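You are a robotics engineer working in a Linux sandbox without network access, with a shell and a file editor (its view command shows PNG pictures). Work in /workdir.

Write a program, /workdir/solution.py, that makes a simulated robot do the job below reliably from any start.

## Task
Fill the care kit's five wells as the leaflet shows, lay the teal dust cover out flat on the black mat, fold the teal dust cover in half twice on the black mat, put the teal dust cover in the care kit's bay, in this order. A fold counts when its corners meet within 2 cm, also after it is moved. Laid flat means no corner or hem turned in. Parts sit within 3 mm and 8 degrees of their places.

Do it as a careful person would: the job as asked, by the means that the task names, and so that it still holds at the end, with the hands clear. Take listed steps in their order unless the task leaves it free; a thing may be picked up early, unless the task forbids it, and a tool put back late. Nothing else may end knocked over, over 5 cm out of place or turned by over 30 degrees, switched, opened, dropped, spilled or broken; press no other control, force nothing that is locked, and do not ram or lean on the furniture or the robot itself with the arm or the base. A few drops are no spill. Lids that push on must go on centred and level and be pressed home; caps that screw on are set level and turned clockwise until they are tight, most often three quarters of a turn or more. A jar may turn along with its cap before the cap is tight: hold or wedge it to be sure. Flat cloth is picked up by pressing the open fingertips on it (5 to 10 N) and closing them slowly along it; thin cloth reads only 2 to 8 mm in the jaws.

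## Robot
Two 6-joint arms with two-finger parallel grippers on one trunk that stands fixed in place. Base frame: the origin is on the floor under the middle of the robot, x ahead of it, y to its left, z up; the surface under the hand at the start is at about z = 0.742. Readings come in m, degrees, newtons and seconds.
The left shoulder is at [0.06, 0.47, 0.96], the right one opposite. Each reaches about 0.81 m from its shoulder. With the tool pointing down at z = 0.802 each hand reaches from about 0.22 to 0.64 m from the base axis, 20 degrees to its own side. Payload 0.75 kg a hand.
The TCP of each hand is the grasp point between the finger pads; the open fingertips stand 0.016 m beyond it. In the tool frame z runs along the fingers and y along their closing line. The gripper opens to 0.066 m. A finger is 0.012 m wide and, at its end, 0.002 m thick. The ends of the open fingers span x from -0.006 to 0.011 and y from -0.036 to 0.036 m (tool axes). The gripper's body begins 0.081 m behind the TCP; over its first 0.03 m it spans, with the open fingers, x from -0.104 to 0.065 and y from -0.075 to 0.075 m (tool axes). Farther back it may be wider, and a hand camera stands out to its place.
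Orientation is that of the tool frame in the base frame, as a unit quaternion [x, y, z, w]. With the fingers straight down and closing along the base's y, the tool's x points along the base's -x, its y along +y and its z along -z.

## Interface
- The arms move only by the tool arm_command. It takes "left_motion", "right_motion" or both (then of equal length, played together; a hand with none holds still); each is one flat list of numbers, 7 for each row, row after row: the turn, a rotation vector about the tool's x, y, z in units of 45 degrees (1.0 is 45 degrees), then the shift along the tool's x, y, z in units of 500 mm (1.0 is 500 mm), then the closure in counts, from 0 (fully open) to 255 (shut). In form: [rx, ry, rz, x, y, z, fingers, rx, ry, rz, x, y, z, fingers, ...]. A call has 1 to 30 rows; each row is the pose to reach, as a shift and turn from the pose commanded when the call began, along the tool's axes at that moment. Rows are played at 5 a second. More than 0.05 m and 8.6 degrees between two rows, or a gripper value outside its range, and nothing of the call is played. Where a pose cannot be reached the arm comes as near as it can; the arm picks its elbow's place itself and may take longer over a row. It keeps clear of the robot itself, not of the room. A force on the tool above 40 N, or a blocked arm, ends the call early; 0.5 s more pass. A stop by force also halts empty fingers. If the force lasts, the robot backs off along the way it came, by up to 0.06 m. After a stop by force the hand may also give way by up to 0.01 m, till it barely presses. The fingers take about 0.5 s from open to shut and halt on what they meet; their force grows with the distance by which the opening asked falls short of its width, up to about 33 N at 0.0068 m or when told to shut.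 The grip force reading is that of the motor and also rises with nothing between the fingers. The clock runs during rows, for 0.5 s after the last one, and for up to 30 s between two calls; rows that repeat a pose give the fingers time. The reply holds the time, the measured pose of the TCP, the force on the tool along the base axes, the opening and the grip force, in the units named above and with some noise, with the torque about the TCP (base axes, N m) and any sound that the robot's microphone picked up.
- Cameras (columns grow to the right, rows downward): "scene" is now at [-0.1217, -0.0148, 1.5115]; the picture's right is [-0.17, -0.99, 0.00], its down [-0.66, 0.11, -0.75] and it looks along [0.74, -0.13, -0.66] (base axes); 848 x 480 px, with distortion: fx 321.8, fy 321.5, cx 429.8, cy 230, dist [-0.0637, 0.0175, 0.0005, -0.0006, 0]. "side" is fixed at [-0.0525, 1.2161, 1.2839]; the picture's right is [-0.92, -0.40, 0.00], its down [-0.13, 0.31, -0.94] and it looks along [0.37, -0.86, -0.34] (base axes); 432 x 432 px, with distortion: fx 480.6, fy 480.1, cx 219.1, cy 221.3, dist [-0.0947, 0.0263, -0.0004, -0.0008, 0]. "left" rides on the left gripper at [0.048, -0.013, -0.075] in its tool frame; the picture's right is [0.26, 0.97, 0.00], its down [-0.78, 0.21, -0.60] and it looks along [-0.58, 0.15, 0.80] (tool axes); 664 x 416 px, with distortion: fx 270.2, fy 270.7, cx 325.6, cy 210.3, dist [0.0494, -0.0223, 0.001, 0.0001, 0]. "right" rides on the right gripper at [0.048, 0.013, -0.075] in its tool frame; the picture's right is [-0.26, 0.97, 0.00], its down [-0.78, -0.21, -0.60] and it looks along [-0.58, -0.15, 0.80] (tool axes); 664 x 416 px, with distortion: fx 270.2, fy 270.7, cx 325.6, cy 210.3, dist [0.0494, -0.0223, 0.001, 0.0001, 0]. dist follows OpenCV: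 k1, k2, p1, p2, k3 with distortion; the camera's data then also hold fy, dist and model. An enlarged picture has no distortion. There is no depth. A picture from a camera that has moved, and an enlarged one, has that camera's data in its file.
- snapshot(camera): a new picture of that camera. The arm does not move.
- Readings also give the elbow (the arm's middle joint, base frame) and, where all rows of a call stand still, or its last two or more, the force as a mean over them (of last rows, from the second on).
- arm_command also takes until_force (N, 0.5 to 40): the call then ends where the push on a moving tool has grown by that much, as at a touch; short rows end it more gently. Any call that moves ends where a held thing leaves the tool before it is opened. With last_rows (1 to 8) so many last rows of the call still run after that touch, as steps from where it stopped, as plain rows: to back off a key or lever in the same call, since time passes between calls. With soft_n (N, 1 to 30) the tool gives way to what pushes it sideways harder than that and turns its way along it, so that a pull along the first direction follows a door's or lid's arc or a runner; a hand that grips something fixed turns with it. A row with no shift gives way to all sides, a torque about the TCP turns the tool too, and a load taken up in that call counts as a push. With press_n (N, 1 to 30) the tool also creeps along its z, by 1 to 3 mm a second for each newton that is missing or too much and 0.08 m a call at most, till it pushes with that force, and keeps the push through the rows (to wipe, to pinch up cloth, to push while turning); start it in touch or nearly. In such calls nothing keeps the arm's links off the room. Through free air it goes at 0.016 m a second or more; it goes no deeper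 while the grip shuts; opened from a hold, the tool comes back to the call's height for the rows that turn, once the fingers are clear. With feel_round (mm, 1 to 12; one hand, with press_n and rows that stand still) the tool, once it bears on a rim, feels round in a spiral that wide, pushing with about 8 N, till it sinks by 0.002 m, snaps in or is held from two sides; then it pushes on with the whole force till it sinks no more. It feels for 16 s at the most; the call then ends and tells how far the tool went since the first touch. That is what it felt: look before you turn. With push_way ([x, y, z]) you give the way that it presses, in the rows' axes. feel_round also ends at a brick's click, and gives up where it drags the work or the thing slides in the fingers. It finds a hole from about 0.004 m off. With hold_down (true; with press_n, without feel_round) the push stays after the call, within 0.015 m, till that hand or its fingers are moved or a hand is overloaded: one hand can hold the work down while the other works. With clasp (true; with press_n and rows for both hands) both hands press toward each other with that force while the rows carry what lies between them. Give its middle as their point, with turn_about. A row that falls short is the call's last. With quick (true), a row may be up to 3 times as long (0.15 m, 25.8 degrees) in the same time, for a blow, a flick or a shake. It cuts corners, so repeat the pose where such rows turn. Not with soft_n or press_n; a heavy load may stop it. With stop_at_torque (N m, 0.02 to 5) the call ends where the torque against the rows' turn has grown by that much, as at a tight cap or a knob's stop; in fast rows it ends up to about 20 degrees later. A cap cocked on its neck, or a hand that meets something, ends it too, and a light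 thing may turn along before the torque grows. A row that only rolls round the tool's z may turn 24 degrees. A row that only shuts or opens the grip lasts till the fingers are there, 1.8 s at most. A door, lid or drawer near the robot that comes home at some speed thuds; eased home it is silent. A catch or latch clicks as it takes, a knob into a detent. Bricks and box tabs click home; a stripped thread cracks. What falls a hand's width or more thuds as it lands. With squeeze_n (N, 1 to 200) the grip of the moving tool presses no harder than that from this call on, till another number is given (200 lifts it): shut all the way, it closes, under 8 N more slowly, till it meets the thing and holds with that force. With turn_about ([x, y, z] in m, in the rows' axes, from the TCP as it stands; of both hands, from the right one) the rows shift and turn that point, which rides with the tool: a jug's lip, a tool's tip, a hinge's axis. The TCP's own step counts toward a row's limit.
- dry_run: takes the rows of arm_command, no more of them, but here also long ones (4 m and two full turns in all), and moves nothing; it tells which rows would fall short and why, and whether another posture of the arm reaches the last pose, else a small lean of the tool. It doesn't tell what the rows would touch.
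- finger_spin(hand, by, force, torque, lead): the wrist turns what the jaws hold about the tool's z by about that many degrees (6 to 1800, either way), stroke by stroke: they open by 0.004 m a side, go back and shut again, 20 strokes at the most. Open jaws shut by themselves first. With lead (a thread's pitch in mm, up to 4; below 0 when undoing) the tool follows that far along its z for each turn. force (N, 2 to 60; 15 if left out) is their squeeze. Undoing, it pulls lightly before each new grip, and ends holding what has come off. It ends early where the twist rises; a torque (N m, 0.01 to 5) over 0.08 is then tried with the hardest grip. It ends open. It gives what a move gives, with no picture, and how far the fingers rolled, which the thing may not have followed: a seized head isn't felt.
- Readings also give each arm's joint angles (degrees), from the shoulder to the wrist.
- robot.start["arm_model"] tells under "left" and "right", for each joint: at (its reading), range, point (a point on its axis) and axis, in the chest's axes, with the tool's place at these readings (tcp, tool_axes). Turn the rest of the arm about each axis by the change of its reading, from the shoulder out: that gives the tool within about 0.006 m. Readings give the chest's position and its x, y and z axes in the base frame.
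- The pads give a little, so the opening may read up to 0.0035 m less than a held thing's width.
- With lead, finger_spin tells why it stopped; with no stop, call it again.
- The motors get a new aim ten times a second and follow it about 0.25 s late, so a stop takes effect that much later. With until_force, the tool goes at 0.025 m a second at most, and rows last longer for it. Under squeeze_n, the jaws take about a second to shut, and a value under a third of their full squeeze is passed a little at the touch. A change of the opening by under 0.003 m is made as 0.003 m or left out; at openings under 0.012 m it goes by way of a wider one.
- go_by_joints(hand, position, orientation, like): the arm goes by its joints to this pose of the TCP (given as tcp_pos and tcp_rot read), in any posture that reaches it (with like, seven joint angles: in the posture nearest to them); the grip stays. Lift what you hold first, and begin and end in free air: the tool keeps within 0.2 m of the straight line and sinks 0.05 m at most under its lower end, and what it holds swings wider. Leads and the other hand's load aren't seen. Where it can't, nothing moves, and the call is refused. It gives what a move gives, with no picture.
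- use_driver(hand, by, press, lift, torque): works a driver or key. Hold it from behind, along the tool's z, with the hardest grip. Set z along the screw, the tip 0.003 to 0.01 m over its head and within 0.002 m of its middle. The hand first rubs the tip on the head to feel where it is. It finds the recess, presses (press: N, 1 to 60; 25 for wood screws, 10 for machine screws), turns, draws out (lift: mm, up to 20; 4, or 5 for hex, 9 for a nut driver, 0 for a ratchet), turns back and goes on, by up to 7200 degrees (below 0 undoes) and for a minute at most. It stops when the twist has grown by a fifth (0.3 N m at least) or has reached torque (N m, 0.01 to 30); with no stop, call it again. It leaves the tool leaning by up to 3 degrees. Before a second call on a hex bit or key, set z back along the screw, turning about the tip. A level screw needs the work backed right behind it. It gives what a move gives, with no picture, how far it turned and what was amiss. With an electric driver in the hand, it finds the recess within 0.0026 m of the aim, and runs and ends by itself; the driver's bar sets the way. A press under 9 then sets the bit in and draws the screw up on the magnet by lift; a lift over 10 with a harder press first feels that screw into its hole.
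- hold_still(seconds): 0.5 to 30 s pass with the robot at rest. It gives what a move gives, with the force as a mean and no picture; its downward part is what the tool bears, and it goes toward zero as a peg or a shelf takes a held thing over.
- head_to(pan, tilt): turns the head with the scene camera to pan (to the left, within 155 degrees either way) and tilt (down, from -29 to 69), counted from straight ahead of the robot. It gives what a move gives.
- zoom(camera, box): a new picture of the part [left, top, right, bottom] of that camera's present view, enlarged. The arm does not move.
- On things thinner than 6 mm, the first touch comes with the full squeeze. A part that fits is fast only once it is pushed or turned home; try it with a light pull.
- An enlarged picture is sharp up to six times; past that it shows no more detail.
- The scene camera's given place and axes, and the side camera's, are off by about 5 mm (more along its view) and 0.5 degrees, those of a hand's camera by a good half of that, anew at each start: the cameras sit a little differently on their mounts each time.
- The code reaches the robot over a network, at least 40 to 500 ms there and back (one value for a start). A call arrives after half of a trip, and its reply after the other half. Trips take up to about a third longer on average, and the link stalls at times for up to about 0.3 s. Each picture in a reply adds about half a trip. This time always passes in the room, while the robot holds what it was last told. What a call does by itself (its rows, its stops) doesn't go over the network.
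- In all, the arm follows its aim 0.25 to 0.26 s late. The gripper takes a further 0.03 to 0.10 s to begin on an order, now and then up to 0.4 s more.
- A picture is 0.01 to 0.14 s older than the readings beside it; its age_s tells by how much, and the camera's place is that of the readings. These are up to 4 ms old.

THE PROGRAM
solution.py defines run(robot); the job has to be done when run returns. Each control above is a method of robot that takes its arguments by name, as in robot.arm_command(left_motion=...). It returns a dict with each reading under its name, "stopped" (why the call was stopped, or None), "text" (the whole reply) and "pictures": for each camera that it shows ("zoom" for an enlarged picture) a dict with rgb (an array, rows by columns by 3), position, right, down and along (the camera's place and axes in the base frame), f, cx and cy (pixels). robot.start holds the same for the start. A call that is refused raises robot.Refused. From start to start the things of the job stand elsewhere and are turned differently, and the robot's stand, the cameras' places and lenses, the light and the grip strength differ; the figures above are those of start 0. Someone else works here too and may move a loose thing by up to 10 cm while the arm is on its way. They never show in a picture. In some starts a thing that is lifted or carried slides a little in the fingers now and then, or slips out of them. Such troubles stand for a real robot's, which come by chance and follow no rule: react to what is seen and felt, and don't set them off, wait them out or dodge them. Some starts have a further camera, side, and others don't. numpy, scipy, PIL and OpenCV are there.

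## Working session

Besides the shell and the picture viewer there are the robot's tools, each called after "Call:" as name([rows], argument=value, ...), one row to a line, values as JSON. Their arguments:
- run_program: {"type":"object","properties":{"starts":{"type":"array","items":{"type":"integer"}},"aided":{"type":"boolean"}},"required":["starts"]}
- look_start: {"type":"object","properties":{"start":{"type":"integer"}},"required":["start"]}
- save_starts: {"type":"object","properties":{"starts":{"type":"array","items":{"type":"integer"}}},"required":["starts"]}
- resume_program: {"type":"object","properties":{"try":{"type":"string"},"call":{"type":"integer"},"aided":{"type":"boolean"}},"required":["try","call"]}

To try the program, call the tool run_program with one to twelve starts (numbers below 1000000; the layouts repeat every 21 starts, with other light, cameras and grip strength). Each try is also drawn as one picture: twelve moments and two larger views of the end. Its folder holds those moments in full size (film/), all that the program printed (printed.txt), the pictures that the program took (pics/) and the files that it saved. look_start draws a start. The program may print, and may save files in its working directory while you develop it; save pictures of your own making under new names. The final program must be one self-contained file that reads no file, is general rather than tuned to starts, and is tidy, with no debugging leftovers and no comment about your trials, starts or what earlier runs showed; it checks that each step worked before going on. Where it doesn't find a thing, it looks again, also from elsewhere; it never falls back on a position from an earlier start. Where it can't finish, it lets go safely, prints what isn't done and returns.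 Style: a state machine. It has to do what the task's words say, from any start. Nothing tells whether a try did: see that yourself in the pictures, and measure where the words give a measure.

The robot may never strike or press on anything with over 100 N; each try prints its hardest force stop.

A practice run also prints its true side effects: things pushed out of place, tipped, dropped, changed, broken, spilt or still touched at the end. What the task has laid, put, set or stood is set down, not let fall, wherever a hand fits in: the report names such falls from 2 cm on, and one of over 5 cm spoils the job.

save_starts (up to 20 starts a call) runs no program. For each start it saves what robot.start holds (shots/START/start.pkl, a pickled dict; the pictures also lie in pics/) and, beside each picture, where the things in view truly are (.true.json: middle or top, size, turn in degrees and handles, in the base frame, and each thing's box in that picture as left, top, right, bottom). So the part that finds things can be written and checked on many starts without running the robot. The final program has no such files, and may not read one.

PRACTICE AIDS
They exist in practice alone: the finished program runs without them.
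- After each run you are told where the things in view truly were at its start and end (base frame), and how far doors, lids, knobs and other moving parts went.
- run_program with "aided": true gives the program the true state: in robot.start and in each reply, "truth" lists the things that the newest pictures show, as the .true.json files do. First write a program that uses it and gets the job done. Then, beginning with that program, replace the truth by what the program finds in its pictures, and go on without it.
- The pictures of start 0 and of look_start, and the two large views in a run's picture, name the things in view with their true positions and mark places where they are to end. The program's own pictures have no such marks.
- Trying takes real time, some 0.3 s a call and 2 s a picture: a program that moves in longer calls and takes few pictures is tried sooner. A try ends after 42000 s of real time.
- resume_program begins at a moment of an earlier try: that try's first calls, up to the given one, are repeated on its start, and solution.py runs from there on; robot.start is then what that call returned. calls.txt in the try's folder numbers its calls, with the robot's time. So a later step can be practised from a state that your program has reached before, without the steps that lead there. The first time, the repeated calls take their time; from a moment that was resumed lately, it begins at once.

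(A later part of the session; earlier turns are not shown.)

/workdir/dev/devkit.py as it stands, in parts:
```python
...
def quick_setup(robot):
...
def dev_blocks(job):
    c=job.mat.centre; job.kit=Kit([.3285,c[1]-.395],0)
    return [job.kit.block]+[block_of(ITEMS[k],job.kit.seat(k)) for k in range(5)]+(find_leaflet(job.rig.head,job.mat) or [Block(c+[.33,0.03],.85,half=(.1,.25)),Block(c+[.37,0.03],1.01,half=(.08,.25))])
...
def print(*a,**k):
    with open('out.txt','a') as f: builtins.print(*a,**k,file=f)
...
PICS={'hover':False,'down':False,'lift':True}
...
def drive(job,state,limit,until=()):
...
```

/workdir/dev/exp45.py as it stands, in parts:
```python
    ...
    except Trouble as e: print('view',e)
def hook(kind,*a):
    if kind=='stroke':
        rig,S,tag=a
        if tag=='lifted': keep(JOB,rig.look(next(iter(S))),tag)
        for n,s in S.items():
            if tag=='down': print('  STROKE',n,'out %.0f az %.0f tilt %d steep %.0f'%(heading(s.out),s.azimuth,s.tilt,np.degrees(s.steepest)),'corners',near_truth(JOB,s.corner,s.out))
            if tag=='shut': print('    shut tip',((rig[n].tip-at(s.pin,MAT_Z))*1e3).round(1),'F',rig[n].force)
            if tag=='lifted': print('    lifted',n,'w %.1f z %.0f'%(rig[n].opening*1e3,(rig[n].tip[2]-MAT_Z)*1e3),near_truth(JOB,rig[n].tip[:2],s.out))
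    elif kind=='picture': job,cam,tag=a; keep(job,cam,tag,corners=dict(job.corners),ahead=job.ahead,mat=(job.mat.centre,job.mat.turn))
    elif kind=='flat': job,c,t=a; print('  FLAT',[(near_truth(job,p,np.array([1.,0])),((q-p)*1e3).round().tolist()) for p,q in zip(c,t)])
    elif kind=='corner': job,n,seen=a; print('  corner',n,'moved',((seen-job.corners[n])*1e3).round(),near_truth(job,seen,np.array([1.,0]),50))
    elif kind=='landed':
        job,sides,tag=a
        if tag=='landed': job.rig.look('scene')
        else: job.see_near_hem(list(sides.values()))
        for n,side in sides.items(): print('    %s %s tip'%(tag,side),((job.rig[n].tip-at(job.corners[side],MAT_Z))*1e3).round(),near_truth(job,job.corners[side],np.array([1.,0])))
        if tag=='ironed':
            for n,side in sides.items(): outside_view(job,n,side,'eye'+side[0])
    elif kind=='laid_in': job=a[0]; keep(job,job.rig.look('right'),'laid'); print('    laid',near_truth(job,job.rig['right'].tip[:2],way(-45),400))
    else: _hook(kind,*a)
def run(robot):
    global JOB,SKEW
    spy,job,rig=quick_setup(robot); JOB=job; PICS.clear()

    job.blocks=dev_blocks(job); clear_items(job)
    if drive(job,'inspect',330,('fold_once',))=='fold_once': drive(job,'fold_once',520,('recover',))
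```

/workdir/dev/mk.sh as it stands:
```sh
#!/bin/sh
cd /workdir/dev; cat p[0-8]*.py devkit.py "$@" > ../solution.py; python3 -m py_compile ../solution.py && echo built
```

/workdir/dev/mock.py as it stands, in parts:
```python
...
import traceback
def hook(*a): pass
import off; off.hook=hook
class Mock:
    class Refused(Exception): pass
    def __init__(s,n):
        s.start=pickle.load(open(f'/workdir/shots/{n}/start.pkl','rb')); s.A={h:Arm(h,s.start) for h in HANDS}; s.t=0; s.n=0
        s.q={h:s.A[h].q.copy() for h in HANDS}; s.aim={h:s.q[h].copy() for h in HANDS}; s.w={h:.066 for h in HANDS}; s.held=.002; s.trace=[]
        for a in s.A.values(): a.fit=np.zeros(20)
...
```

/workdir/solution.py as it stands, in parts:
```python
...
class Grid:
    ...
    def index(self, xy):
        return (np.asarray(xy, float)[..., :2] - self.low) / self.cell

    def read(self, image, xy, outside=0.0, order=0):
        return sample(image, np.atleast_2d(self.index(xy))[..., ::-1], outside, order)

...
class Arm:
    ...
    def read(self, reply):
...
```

Call:
run_program(starts=[0,1,2,3,4,6,7,8,10,11,12,13], aided=true)

```text
start 0: the program ran to its end; ended at 103 s after 38 calls; force stops 0; side effects: kit cover is still touched; picture: runs/093_start0/film.png
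truly, at the start (base frame, m): small grease tub middle [0.309, 0.429, 0.764], turned 64.0 degrees; oil dropper bottle middle [0.455, 0.404, 0.789], turned -153.0 degrees; spare tap tube middle [0.472, 0.466, 0.784], turned -106.0 degrees; push grease gun middle [0.605, 0.455, 0.789], turned 47.0 degrees; fuse vial middle [0.557, 0.459, 0.768], turned -100.0 degrees; teal dust cover middle [0.506, 0.051, 0.767], its own corners [[0.529, 0.1, 0.743], [0.612, 0.043, 0.744], [0.464, 0.088, 0.779], [0.361, 0.024, 0.743]], 18% lying open; black mat top [0.48, 0.12, 0.742], turned -90.0 degrees; care kit's bay top [0.515, -0.275, 0.744], turned -90.0 degrees; care kit case middle [0.482, -0.275, 0.757], turned -90.0 degrees
truly, at the end (base frame, m): small grease tub middle [0.328, 0.593, 0.764], turned 84.0 degrees; oil dropper bottle middle [0.455, 0.579, 0.789], turned -144.0 degrees; spare tap tube middle [0.489, 0.634, 0.751], turned 149.0 degrees; push grease gun middle [0.673, 0.594, 0.754], turned -25.0 degrees; fuse vial middle [0.565, 0.553, 0.748], turned 178.0 degrees; teal dust cover middle [0.487, 0.127, 0.75], its own corners [[0.314, 0.06, 0.743], [0.515, -0.099, 0.743], [0.336, 0.182, 0.746], [0.547, 0.4, 0.75]], 51% lying open; black mat top [0.48, 0.12, 0.742], turned -90.0 degrees; care kit's bay top [0.515, -0.275, 0.744], turned -90.0 degrees; care kit case middle [0.482, -0.275, 0.757], turned -90.0 degrees; care kit leaflet middle [0.797, 0.247, 0.873], turned -87.0 degrees

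start 1: the program ran to its end; ended at 92 s after 37 calls; force stops 0; side effects: kit cover is still touched; picture: runs/093_start1/film.png
truly, at the start (base frame, m): small grease tub middle [0.551, 0.331, 0.765], turned -171.0 degrees; oil dropper bottle middle [0.507, 0.396, 0.789], turned 150.0 degrees; spare tap tube middle [0.313, 0.494, 0.784], turned -66.0 degrees; push grease gun middle [0.388, 0.386, 0.789], turned -175.0 degrees; fuse vial middle [0.573, 0.502, 0.768], turned -5.0 degrees; teal dust cover middle [0.497, 0.06, 0.762], its own corners [[0.512, 0.115, 0.743], [0.608, 0.097, 0.743], [0.414, 0.062, 0.754], [0.345, 0.026, 0.743]], 21% lying open; black mat top [0.48, 0.07, 0.742], turned -90.0 degrees; care kit's bay top [0.515, -0.325, 0.744], turned -90.0 degrees; care kit case middle [0.482, -0.325, 0.757], turned -90.0 degrees
truly, at the end (base frame, m): small grease tub middle [0.549, 0.546, 0.764], turned -157.0 degrees; oil dropper bottle middle [0.507, 0.534, 0.789], turned 148.0 degrees; spare tap tube middle [0.313, 0.494, 0.784], turned -66.0 degrees; push grease gun middle [0.394, 0.568, 0.754], turned 169.0 degrees; fuse vial middle [0.587, 0.52, 0.768], turned -14.0 degrees; teal dust cover middle [0.485, 0.088, 0.751], its own corners [[0.306, 0.012, 0.743], [0.541, -0.152, 0.745], [0.338, 0.159, 0.743], [0.533, 0.337, 0.741]], 52% lying open; black mat top [0.48, 0.07, 0.742], turned -90.0 degrees; care kit's bay top [0.515, -0.325, 0.744], turned -90.0 degrees; care kit case middle [0.482, -0.325, 0.757], turned -90.0 degrees; care kit leaflet middle [0.819, 0.191, 0.873], turned -93.0 degrees

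start 2: the program ran to its end; ended at 103 s after 38 calls; force stops 0; side effects: kit cover is still touched; picture: runs/093_start2/film.png
truly, at the start (base frame, m): small grease tub middle [0.314, 0.096, 0.764], turned -86.0 degrees; oil dropper bottle middle [0.376, 0.255, 0.789], turned -178.0 degrees; spare tap tube middle [0.378, 0.164, 0.784], turned -102.0 degrees; push grease gun middle [0.469, 0.33, 0.789], turned 18.0 degrees; fuse vial middle [0.549, 0.128, 0.768], turned 152.0 degrees; teal dust cover middle [0.489, -0.123, 0.767], its own corners [[0.524, -0.077, 0.743], [0.592, -0.155, 0.743], [0.504, -0.099, 0.806], [0.324, -0.089, 0.743]], 21% lying open; black mat top [0.48, -0.18, 0.742], turned -90.0 degrees; care kit's bay top [0.515, -0.575, 0.744], turned -90.0 degrees; care kit case middle [0.482, -0.575, 0.757], turned -90.0 degrees; care kit leaflet middle [0.801, -0.129, 0.873], turned -92.0 degrees
truly, at the end (base frame, m): small grease tub middle [0.316, 0.29, 0.764], turned -74.0 degrees; oil dropper bottle middle [0.363, 0.295, 0.789], turned -157.0 degrees; spare tap tube middle [0.405, 0.266, 0.751], turned 99.0 degrees; push grease gun middle [0.469, 0.33, 0.789], turned 18.0 degrees; fuse vial middle [0.474, 0.29, 0.748], turned -43.0 degrees; teal dust cover middle [0.452, -0.14, 0.749], its own corners [[0.289, -0.226, 0.743], [0.532, -0.391, 0.749], [0.289, -0.052, 0.743], [0.537, 0.114, 0.749]], 56% lying open; black mat top [0.48, -0.18, 0.742], turned -90.0 degrees; care kit's bay top [0.515, -0.575, 0.744], turned -90.0 degrees; care kit case middle [0.482, -0.575, 0.757], turned -90.0 degrees; care kit leaflet middle [0.801, -0.129, 0.873], turned -92.0 degrees

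start 3: the program ran to its end; ended at 89 s after 36 calls; force stops 0; side effects: kit cover is still touched; picture: runs/093_start3/film.png
truly, at the start (base frame, m): small grease tub middle [0.44, 0.466, 0.764], turned 74.0 degrees; oil dropper bottle middle [0.327, 0.223, 0.789], turned 61.0 degrees; spare tap tube middle [0.359, 0.294, 0.784], turned -77.0 degrees; push grease gun middle [0.532, 0.251, 0.789], turned 36.0 degrees; fuse vial middle [0.407, 0.275, 0.768], turned -98.0 degrees; teal dust cover middle [0.46, -0.152, 0.767], its own corners [[0.502, -0.112, 0.743], [0.579, -0.156, 0.743], [0.43, -0.1, 0.767], [0.304, -0.143, 0.743]], 20% lying open; black mat top [0.48, -0.08, 0.742], turned -90.0 degrees; care kit's bay top [0.515, -0.475, 0.744], turned -90.0 degrees
truly, at the end (base frame, m): small grease tub middle [0.44, 0.466, 0.764], turned 74.0 degrees; oil dropper bottle middle [0.329, 0.369, 0.789], turned 59.0 degrees; spare tap tube middle [0.359, 0.41, 0.751], turned 0.0 degrees; push grease gun middle [0.534, 0.415, 0.754], turned -1.0 degrees; fuse vial middle [0.409, 0.342, 0.748], turned 178.0 degrees; teal dust cover middle [0.488, -0.053, 0.757], its own corners [[0.32, 0.018, 0.753], [0.543, 0.204, 0.752], [0.372, -0.14, 0.744], [0.543, -0.293, 0.774]], 45% lying open; black mat top [0.48, -0.08, 0.742], turned -90.0 degrees; care kit's bay top [0.515, -0.475, 0.744], turned -90.0 degrees; care kit case middle [0.482, -0.475, 0.757], turned -90.0 degrees; care kit leaflet middle [0.795, 0.004, 0.873], turned -91.0 degrees

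start 4: the program ran to its end; ended at 114 s after 38 calls; force stops 0; side effects: kit cover is still touched; picture: runs/093_start4/film.png
truly, at the start (base frame, m): small grease tub middle [0.618, 0.352, 0.764], turned -72.0 degrees; oil dropper bottle middle [0.356, 0.219, 0.789], turned 28.0 degrees; spare tap tube middle [0.398, 0.281, 0.784], turned -112.0 degrees; push grease gun middle [0.501, 0.252, 0.789], turned -107.0 degrees; fuse vial middle [0.628, 0.201, 0.768], turned 5.0 degrees; teal dust cover middle [0.516, -0.122, 0.766], its own corners [[0.553, -0.078, 0.743], [0.619, -0.152, 0.745], [0.474, -0.091, 0.777], [0.375, -0.097, 0.743]], 18% lying open; black mat top [0.48, -0.08, 0.742], turned -90.0 degrees; care kit's bay top [0.515, -0.475, 0.744], turned -90.0 degrees
truly, at the end (base frame, m): small grease tub middle [0.621, 0.398, 0.764], turned -73.0 degrees; oil dropper bottle middle [0.293, 0.427, 0.757], turned -175.0 degrees; spare tap tube middle [0.451, 0.41, 0.751], turned 177.0 degrees; push grease gun middle [0.492, 0.42, 0.754], turned -171.0 degrees; fuse vial middle [0.635, 0.233, 0.748], turned -14.0 degrees; teal dust cover middle [0.523, -0.053, 0.755], its own corners [[0.536, 0.145, 0.758], [0.555, 0.122, 0.75], [0.507, -0.238, 0.772], [0.545, -0.197, 0.762]], 26% lying open; black mat top [0.48, -0.08, 0.742], turned -90.0 degrees; care kit's bay top [0.515, -0.475, 0.744], turned -90.0 degrees; care kit case middle [0.482, -0.475, 0.757], turned -90.0 degrees; care kit leaflet middle [0.805, -0.076, 0.873], turned -93.0 degrees

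start 6: the program ran to its end; ended at 93 s after 38 calls; force stops 0; side effects: kit cover is still touched; picture: runs/093_start6/film.png
truly, at the start (base frame, m): small grease tub middle [0.476, 0.448, 0.764], turned -158.0 degrees; oil dropper bottle middle [0.375, 0.445, 0.789], turned -63.0 degrees; spare tap tube middle [0.349, 0.532, 0.784], turned -112.0 degrees; push grease gun middle [0.523, 0.556, 0.789], turned 86.0 degrees; fuse vial middle [0.319, 0.467, 0.768], turned -177.0 degrees; teal dust cover middle [0.497, 0.111, 0.766], its own corners [[0.535, 0.154, 0.743], [0.608, 0.08, 0.745], [0.532, 0.127, 0.809], [0.351, 0.154, 0.743]], 18% lying open; black mat top [0.48, 0.12, 0.742], turned -90.0 degrees; care kit's bay top [0.515, -0.275, 0.744], turned -90.0 degrees; care kit case middle [0.482, -0.275, 0.757], turned -90.0 degrees
truly, at the end (base frame, m): small grease tub middle [0.483, 0.598, 0.764], turned -159.0 degrees; oil dropper bottle middle [0.379, 0.572, 0.789], turned -77.0 degrees; spare tap tube middle [0.349, 0.585, 0.751], turned 169.0 degrees; push grease gun middle [0.523, 0.556, 0.789], turned 86.0 degrees; fuse vial middle [0.318, 0.525, 0.748], turned 177.0 degrees; teal dust cover middle [0.482, 0.112, 0.75], its own corners [[0.281, 0.062, 0.761], [0.545, -0.064, 0.752], [0.368, 0.156, 0.744], [0.543, 0.391, 0.756]], 46% lying open; black mat top [0.48, 0.12, 0.742], turned -90.0 degrees; care kit's bay top [0.515, -0.275, 0.744], turned -90.0 degrees; care kit case middle [0.482, -0.275, 0.757], turned -90.0 degrees; care kit leaflet middle [0.824, 0.252, 0.873], turned -76.0 degrees

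start 7: the program ran to its end; ended at 92 s after 37 calls; force stops 0; side effects: kit cover is still touched; picture: runs/093_start7/film.png
truly, at the start (base frame, m): small grease tub middle [0.591, 0.244, 0.764], turned 158.0 degrees; oil dropper bottle middle [0.414, 0.217, 0.789], turned 64.0 degrees; spare tap tube middle [0.351, 0.285, 0.784], turned -68.0 degrees; push grease gun middle [0.313, 0.41, 0.789], turned -29.0 degrees; fuse vial middle [0.497, 0.24, 0.768], turned -158.0 degrees; teal dust cover middle [0.519, -0.112, 0.766], its own corners [[0.556, -0.065, 0.743], [0.642, -0.102, 0.743], [0.504, -0.048, 0.783], [0.359, -0.099, 0.743]], 20% lying open; black mat top [0.48, -0.08, 0.742], turned -90.0 degrees; care kit's bay top [0.515, -0.475, 0.744], turned -90.0 degrees
truly, at the end (base frame, m): small grease tub middle [0.587, 0.395, 0.764], turned 172.0 degrees; oil dropper bottle middle [0.402, 0.432, 0.757], turned 7.0 degrees; spare tap tube middle [0.357, 0.405, 0.751], turned -13.0 degrees; push grease gun middle [0.313, 0.41, 0.789], turned -29.0 degrees; fuse vial middle [0.503, 0.298, 0.748], turned 178.0 degrees; teal dust cover middle [0.49, -0.022, 0.75], its own corners [[0.394, 0.09, 0.743], [0.543, 0.205, 0.748], [0.301, -0.131, 0.743], [0.545, -0.3, 0.742]], 53% lying open; black mat top [0.48, -0.08, 0.742], turned -90.0 degrees; care kit's bay top [0.515, -0.475, 0.744], turned -90.0 degrees; care kit case middle [0.482, -0.475, 0.757], turned -90.0 degrees; care kit leaflet middle [0.842, -0.039, 0.873], turned -101.0 degrees

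start 8: the program ran to its end; ended at 106 s after 40 calls; force stops 0; side effects: kit cover is still touched; picture: runs/093_start8/film.png
truly, at the start (base frame, m): small grease tub middle [0.52, 0.424, 0.764], turned 115.0 degrees; oil dropper bottle middle [0.527, 0.607, 0.789], turned 139.0 degrees; spare tap tube middle [0.408, 0.506, 0.784], turned -101.0 degrees; push grease gun middle [0.63, 0.427, 0.789], turned -6.0 degrees; fuse vial middle [0.553, 0.512, 0.768], turned 47.0 degrees; teal dust cover middle [0.485, 0.129, 0.768], its own corners [[0.519, 0.183, 0.743], [0.6, 0.113, 0.743], [0.461, 0.187, 0.775], [0.324, 0.165, 0.743]], 23% lying open; black mat top [0.48, 0.12, 0.742], turned -90.0 degrees; care kit's bay top [0.515, -0.275, 0.744], turned -90.0 degrees; care kit case middle [0.482, -0.275, 0.757], turned -90.0 degrees
truly, at the end (base frame, m): small grease tub middle [0.518, 0.596, 0.764], turned 109.0 degrees; oil dropper bottle middle [0.534, 0.634, 0.789], turned 130.0 degrees; spare tap tube middle [0.484, 0.669, 0.75], turned 45.0 degrees; push grease gun middle [0.619, 0.621, 0.754], turned 11.0 degrees; fuse vial middle [0.591, 0.605, 0.748], turned 34.0 degrees; teal dust cover middle [0.466, 0.161, 0.75], its own corners [[0.291, 0.076, 0.743], [0.545, -0.102, 0.753], [0.313, 0.238, 0.749], [0.545, 0.415, 0.757]], 57% lying open; black mat top [0.48, 0.12, 0.742], turned -90.0 degrees; care kit's bay top [0.515, -0.275, 0.744], turned -90.0 degrees; care kit case middle [0.482, -0.275, 0.757], turned -90.0 degrees; care kit leaflet middle [0.848, 0.223, 0.873], turned -100.0 degrees

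start 10: the program ran to its end; ended at 99 s after 37 calls; force stops 0; side effects: kit taps on the floor; kit cover is still touched; picture: runs/093_start10/film.png
truly, at the start (base frame, m): small grease tub middle [0.395, 0.421, 0.764], turned -59.0 degrees; oil dropper bottle middle [0.548, 0.208, 0.789], turned -84.0 degrees; spare tap tube middle [0.321, 0.266, 0.784], turned -54.0 degrees; push grease gun middle [0.402, 0.249, 0.789], turned 126.0 degrees; fuse vial middle [0.3, 0.203, 0.768], turned -14.0 degrees; teal dust cover middle [0.534, -0.094, 0.767], its own corners [[0.539, -0.053, 0.748], [0.649, -0.088, 0.743], [0.49, -0.056, 0.779], [0.368, -0.116, 0.743]], 20% lying open; black mat top [0.48, -0.08, 0.742], turned -90.0 degrees; care kit's bay top [0.515, -0.475, 0.744], turned -90.0 degrees; care kit case middle [0.482, -0.475, 0.757], turned -90.0 degrees
truly, at the end (base frame, m): small grease tub middle [0.397, 0.427, 0.764], turned -58.0 degrees; oil dropper bottle middle [0.551, 0.373, 0.789], turned -78.0 degrees; spare tap tube middle [0.162, 0.48, 0.011], turned 135.0 degrees; push grease gun middle [0.403, 0.39, 0.79], turned 138.0 degrees; fuse vial middle [0.308, 0.373, 0.748], turned 12.0 degrees; teal dust cover middle [0.49, -0.041, 0.755], its own corners [[0.414, 0.103, 0.752], [0.549, 0.203, 0.768], [0.372, -0.105, 0.743], [0.543, -0.285, 0.773]], 41% lying open; black mat top [0.48, -0.08, 0.742], turned -90.0 degrees; care kit's bay top [0.515, -0.475, 0.744], turned -90.0 degrees; care kit case middle [0.482, -0.475, 0.757], turned -90.0 degrees; care kit leaflet middle [0.803, 0.103, 0.873], turned -87.0 degrees

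start 11: the program ran to its end; ended at 139 s after 52 calls; force stops 0; side effects: kit cover is still touched; picture: runs/093_start11/film.png
truly, at the start (base frame, m): small grease tub middle [0.707, 0.328, 0.764], turned -119.0 degrees; oil dropper bottle middle [0.485, 0.231, 0.789], turned -80.0 degrees; spare tap tube middle [0.289, 0.318, 0.784], turned -93.0 degrees; push grease gun middle [0.511, 0.304, 0.789], turned 8.0 degrees; fuse vial middle [0.359, 0.369, 0.768], turned -63.0 degrees; teal dust cover middle [0.508, -0.102, 0.765], its own corners [[0.541, -0.051, 0.743], [0.619, -0.117, 0.745], [0.497, -0.064, 0.794], [0.35, -0.084, 0.743]], 20% lying open; black mat top [0.48, -0.08, 0.742], turned -90.0 degrees; care kit's bay top [0.515, -0.475, 0.744], turned -90.0 degrees
truly, at the end (base frame, m): small grease tub middle [0.711, 0.35, 0.764], turned -132.0 degrees; oil dropper bottle middle [0.393, 0.422, 0.757], turned 9.0 degrees; spare tap tube middle [0.3, 0.363, 0.751], turned -17.0 degrees; push grease gun middle [0.568, 0.439, 0.754], turned 13.0 degrees; fuse vial middle [0.359, 0.369, 0.768], turned -63.0 degrees; teal dust cover middle [0.467, -0.05, 0.75], its own corners [[0.318, 0.021, 0.759], [0.546, 0.211, 0.754], [0.307, -0.145, 0.743], [0.528, -0.275, 0.743]], 53% lying open; black mat top [0.48, -0.08, 0.742], turned -90.0 degrees; care kit's bay top [0.515, -0.475, 0.744], turned -90.0 degrees; care kit case middle [0.482, -0.475, 0.757], turned -90.0 degrees; care kit leaflet middle [0.869, -0.044, 0.873], turned -94.0 degrees

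start 12: the program ran to its end; ended at 108 s after 38 calls; force stops 0; side effects: kit cover is still touched; picture: runs/093_start12/film.png
truly, at the start (base frame, m): small grease tub middle [0.497, 0.286, 0.764], turned -96.0 degrees; oil dropper bottle middle [0.426, 0.233, 0.789], turned -78.0 degrees; spare tap tube middle [0.369, 0.347, 0.784], turned -106.0 degrees; push grease gun middle [0.641, 0.233, 0.789], turned -95.0 degrees; fuse vial middle [0.444, 0.296, 0.768], turned 12.0 degrees; teal dust cover middle [0.49, -0.142, 0.766], its own corners [[0.509, -0.081, 0.743], [0.598, -0.139, 0.743], [0.477, -0.097, 0.805], [0.331, -0.162, 0.743]], 20% lying open; black mat top [0.48, -0.08, 0.742], turned -90.0 degrees; care kit's bay top [0.515, -0.475, 0.744], turned -90.0 degrees; care kit case middle [0.482, -0.475, 0.757], turned -90.0 degrees
truly, at the end (base frame, m): small grease tub middle [0.495, 0.392, 0.764], turned -90.0 degrees; oil dropper bottle middle [0.427, 0.375, 0.789], turned -85.0 degrees; spare tap tube middle [0.369, 0.347, 0.784], turned -106.0 degrees; push grease gun middle [0.696, 0.363, 0.754], turned 94.0 degrees; fuse vial middle [0.453, 0.408, 0.748], turned 19.0 degrees; teal dust cover middle [0.468, -0.053, 0.75], its own corners [[0.307, 0.023, 0.757], [0.542, 0.217, 0.751], [0.314, -0.146, 0.743], [0.541, -0.296, 0.743]], 53% lying open; black mat top [0.48, -0.08, 0.742], turned -90.0 degrees; care kit's bay top [0.515, -0.475, 0.744], turned -90.0 degrees; care kit case middle [0.482, -0.475, 0.757], turned -90.0 degrees; care kit leaflet middle [0.801, -0.114, 0.873], turned -88.0 degrees

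start 13: the program ran to its end; ended at 90 s after 36 calls; force stops 0; side effects: kit cover is still touched; picture: runs/093_start13/film.png
truly, at the start (base frame, m): small grease tub middle [0.448, 0.451, 0.764], turned -99.0 degrees; oil dropper bottle middle [0.595, 0.437, 0.789], turned -134.0 degrees; spare tap tube middle [0.376, 0.465, 0.784], turned -88.0 degrees; push grease gun middle [0.296, 0.527, 0.789], turned -120.0 degrees; fuse vial middle [0.546, 0.397, 0.768], turned -160.0 degrees; teal dust cover middle [0.494, 0.182, 0.765], its own corners [[0.528, 0.222, 0.743], [0.587, 0.145, 0.747], [0.503, 0.224, 0.805], [0.339, 0.209, 0.743]], 19% lying open; black mat top [0.48, 0.12, 0.742], turned -90.0 degrees; care kit's bay top [0.515, -0.275, 0.744], turned -90.0 degrees; care kit case middle [0.482, -0.275, 0.757], turned -90.0 degrees
truly, at the end (base frame, m): small grease tub middle [0.446, 0.593, 0.764], turned -85.0 degrees; oil dropper bottle middle [0.593, 0.581, 0.789], turned -138.0 degrees; spare tap tube middle [0.51, 0.595, 0.751], turned 13.0 degrees; push grease gun middle [0.322, 0.61, 0.754], turned 160.0 degrees; fuse vial middle [0.549, 0.579, 0.748], turned 175.0 degrees; teal dust cover middle [0.463, 0.153, 0.749], its own corners [[0.311, 0.05, 0.743], [0.541, -0.08, 0.751], [0.301, 0.261, 0.744], [0.547, 0.407, 0.765]], 55% lying open; black mat top [0.48, 0.12, 0.742], turned -90.0 degrees; care kit's bay top [0.515, -0.275, 0.744], turned -90.0 degrees; care kit case middle [0.482, -0.275, 0.757], turned -90.0 degrees; care kit leaflet middle [0.825, 0.293, 0.873], turned -77.0 degrees
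```

```bash
cd /workdir/dev; tail -8 ../runs/093_start0/out.txt
```

```text
    else: _hook(kind,*a)
          ~~~~~^^^^^^^^^
  File "solution.py", line 2473, in hook
    job=a[0]; C=mine(job); print('LAID roll',(ROLL,DIP,HEIGHT),[(np.round((C[np.argmin(length(C-job.rig[h].tip))]-job.rig[h].tip)*[1,SIDE[h],1]*1e3).tolist(),round(job.rig[h].opening*1e3,1)) for h in HANDS])
                                              ^^^^
NameError: name 'ROLL' is not defined

== END lay_out 38 102.5
```

```bash
cd /workdir/dev; sed -i "s/print('LAID roll',(ROLL,DIP,HEIGHT),/print('LAID',/" devkit.py; python3 - <<'E'
s=open('exp45.py').read()
s=s.replace("def hook(kind,*a):\n","def hook(*a):\n    try: hook1(*a)\n    except Trouble as e: print('hook',e)\n    except Exception:\n        import traceback; print(traceback.format_exc())\ndef hook1(kind,*a):\n")
a=s.index("def run(robot)")
s=s[:a]+'''def run(robot):
    global JOB
    spy,job,rig=quick_setup(robot); JOB=job; PICS.clear()
    if drive(job,'next_item',450,('inspect',))!='inspect':
        job.blocks=dev_blocks(job)
    if drive(job,'inspect',spy.t+280,('fold_once',))=='fold_once': drive(job,'fold_once',spy.t+250,('recover',))
'''
open('exp45.py','w').write(s)
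open('names.py','w').write('''import symtable,builtins,sys,ast
src=open('/workdir/solution.py').read(); t=symtable.symtable(src,'s','exec')
top={s.get_name() for s in t.get_symbols() if s.is_assigned() or s.is_imported() or s.is_namespace()}; used=set()
def walk(x):
    for s in x.get_symbols():
        if s.is_global() and s.is_assigned(): top.add(s.get_name())
        if s.is_referenced() and (s.is_global() or x is t): used.add(s.get_name())
    for c in x.get_children(): walk(c)
walk(t)
print('undefined',sorted(n for n in used-top if not hasattr(builtins,n)))
if len(sys.argv)>1:
    print('unused',sorted(top-used))
    tree=ast.parse(src); attrs={n.attr for n in ast.walk(tree) if isinstance(n,ast.Attribute) and isinstance(n.ctx,ast.Load)}|{n.value for n in ast.walk(tree) if isinstance(n,ast.Constant) and isinstance(n.value,str)}
    print('unused methods',[f.name for c in ast.walk(tree) if isinstance(c,ast.ClassDef) for f in c.body if isinstance(f,ast.FunctionDef) and f.name not in attrs and f.name[:2]!='__'])
''')
E
echo 'python3 names.py' >> mk.sh; ./mk.sh exp45.py; timeout 500 python3 mock15.py 2>&1 | tail -8 | cut -c1-200
```

```text
built
undefined []
Traceback (most recent call last):
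  File "/workdir/dev/mock15.py", line 29, in <module>
    if sys.argv[1]=='all':
       ~~~~~~~~^^^
IndexError: list index out of range
```

```bash
cd /workdir/dev; cat mock15.py | cut -c1-220
```

```text
from mock import *
import json,time,sys
NAMES=('tub','bottle','tube','gun','vial')
def truth(s):
    T={}
    for fn in glob.glob(f'/workdir/shots/{s}/**/*.true.json',recursive=True):
        d=json.load(open(fn))
        for t in (d if isinstance(d,list) else d.get('things',d.get('truth',[]))): T[t['name']]=t
    return T
off.sight_near=lambda *a:1; off.fit_place=lambda item,s,place,*a:(place,1.); off.fit_kit=lambda c,k,s:(k,np.ones(5))
Load.review=Load.remember=lambda s,c:None
def one(s,lie=None):
    T=truth(s); c=T['black mat']['top'][1]; m,job=make(s,c); rig=job.rig
    W={k:Place(at([t['centre'] for key,t in T.items() if key.endswith(n)][0],TABLE_Z),UP) for k,n in enumerate(NAMES)}
    job.kit=Kit([.3285,c-.395],0); job.leaflet=[Block(np.array([.705,c+.08])+way(0)*(0.2+b)/2,TABLE_Z+h,half=((0.2-b)/2,.215)) for b,h in((-.004,.06),(.022,.14),(.06,.27))]
    cam=Camera(m.start['pictures']['scene']); C=np.array(T['teal dust cover']['corners'])[:,:2]; heap=Heap(find_cloth(top_camera(C,c)))
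    job.places=W; job.heap_block=[heap]
    if lie:
        k,xy,turn=lie; W[k]=lying(ITEMS[k],np.array(xy),turn,job.base_at(np.array(xy))); job.packed=set(range(k))
        for j in range(k): W[j]=job.kit.seat(j)
    def see(): job.blocks=job.around(None)+[job.kit.block]
    job.see_table=see; rig.look=lambda n:None; rig.enlarge=lambda *a:None; state='next_item'; out=[]; t0=time.time()
    try:
        while state!='inspect' and not(lie and lie[0] in job.packed):
            if state=='grasp': m.held=2*ITEMS[job.number].radius; v=job.move; out.append('%d%s%s t%.0f a%.0f>%.0f %s'%(job.number,v.name[0],'W' if v.packs else '' if stands(v.goal) else 'L',np.degrees(np.arccos(-v.take[2
            state=getattr(job,state)()
    except Trouble as e: out.append('!!! %s %s'%(state,e))
    print(s,c,lie or '','t %.0f calls %d cpu %.0f'%(m.t,m.n,time.time()-t0),' | '.join(out),flush=True)
if sys.argv[1]=='all':
    for s in range(int(sys.argv[2]),21,2): one(s)
else:
    r=np.random.default_rng(int(sys.argv[2]))
    for i in range(20):
        s=int(r.integers(21)); c=truth(s)['black mat']['top'][1]; one(s,(int(r.integers(5)),(round(r.uniform(.3,.6),2),round(c+r.choice([r.uniform(.12,.25),r.uniform(-.45,-.15)]),2)),int(r.integers(360))))
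```

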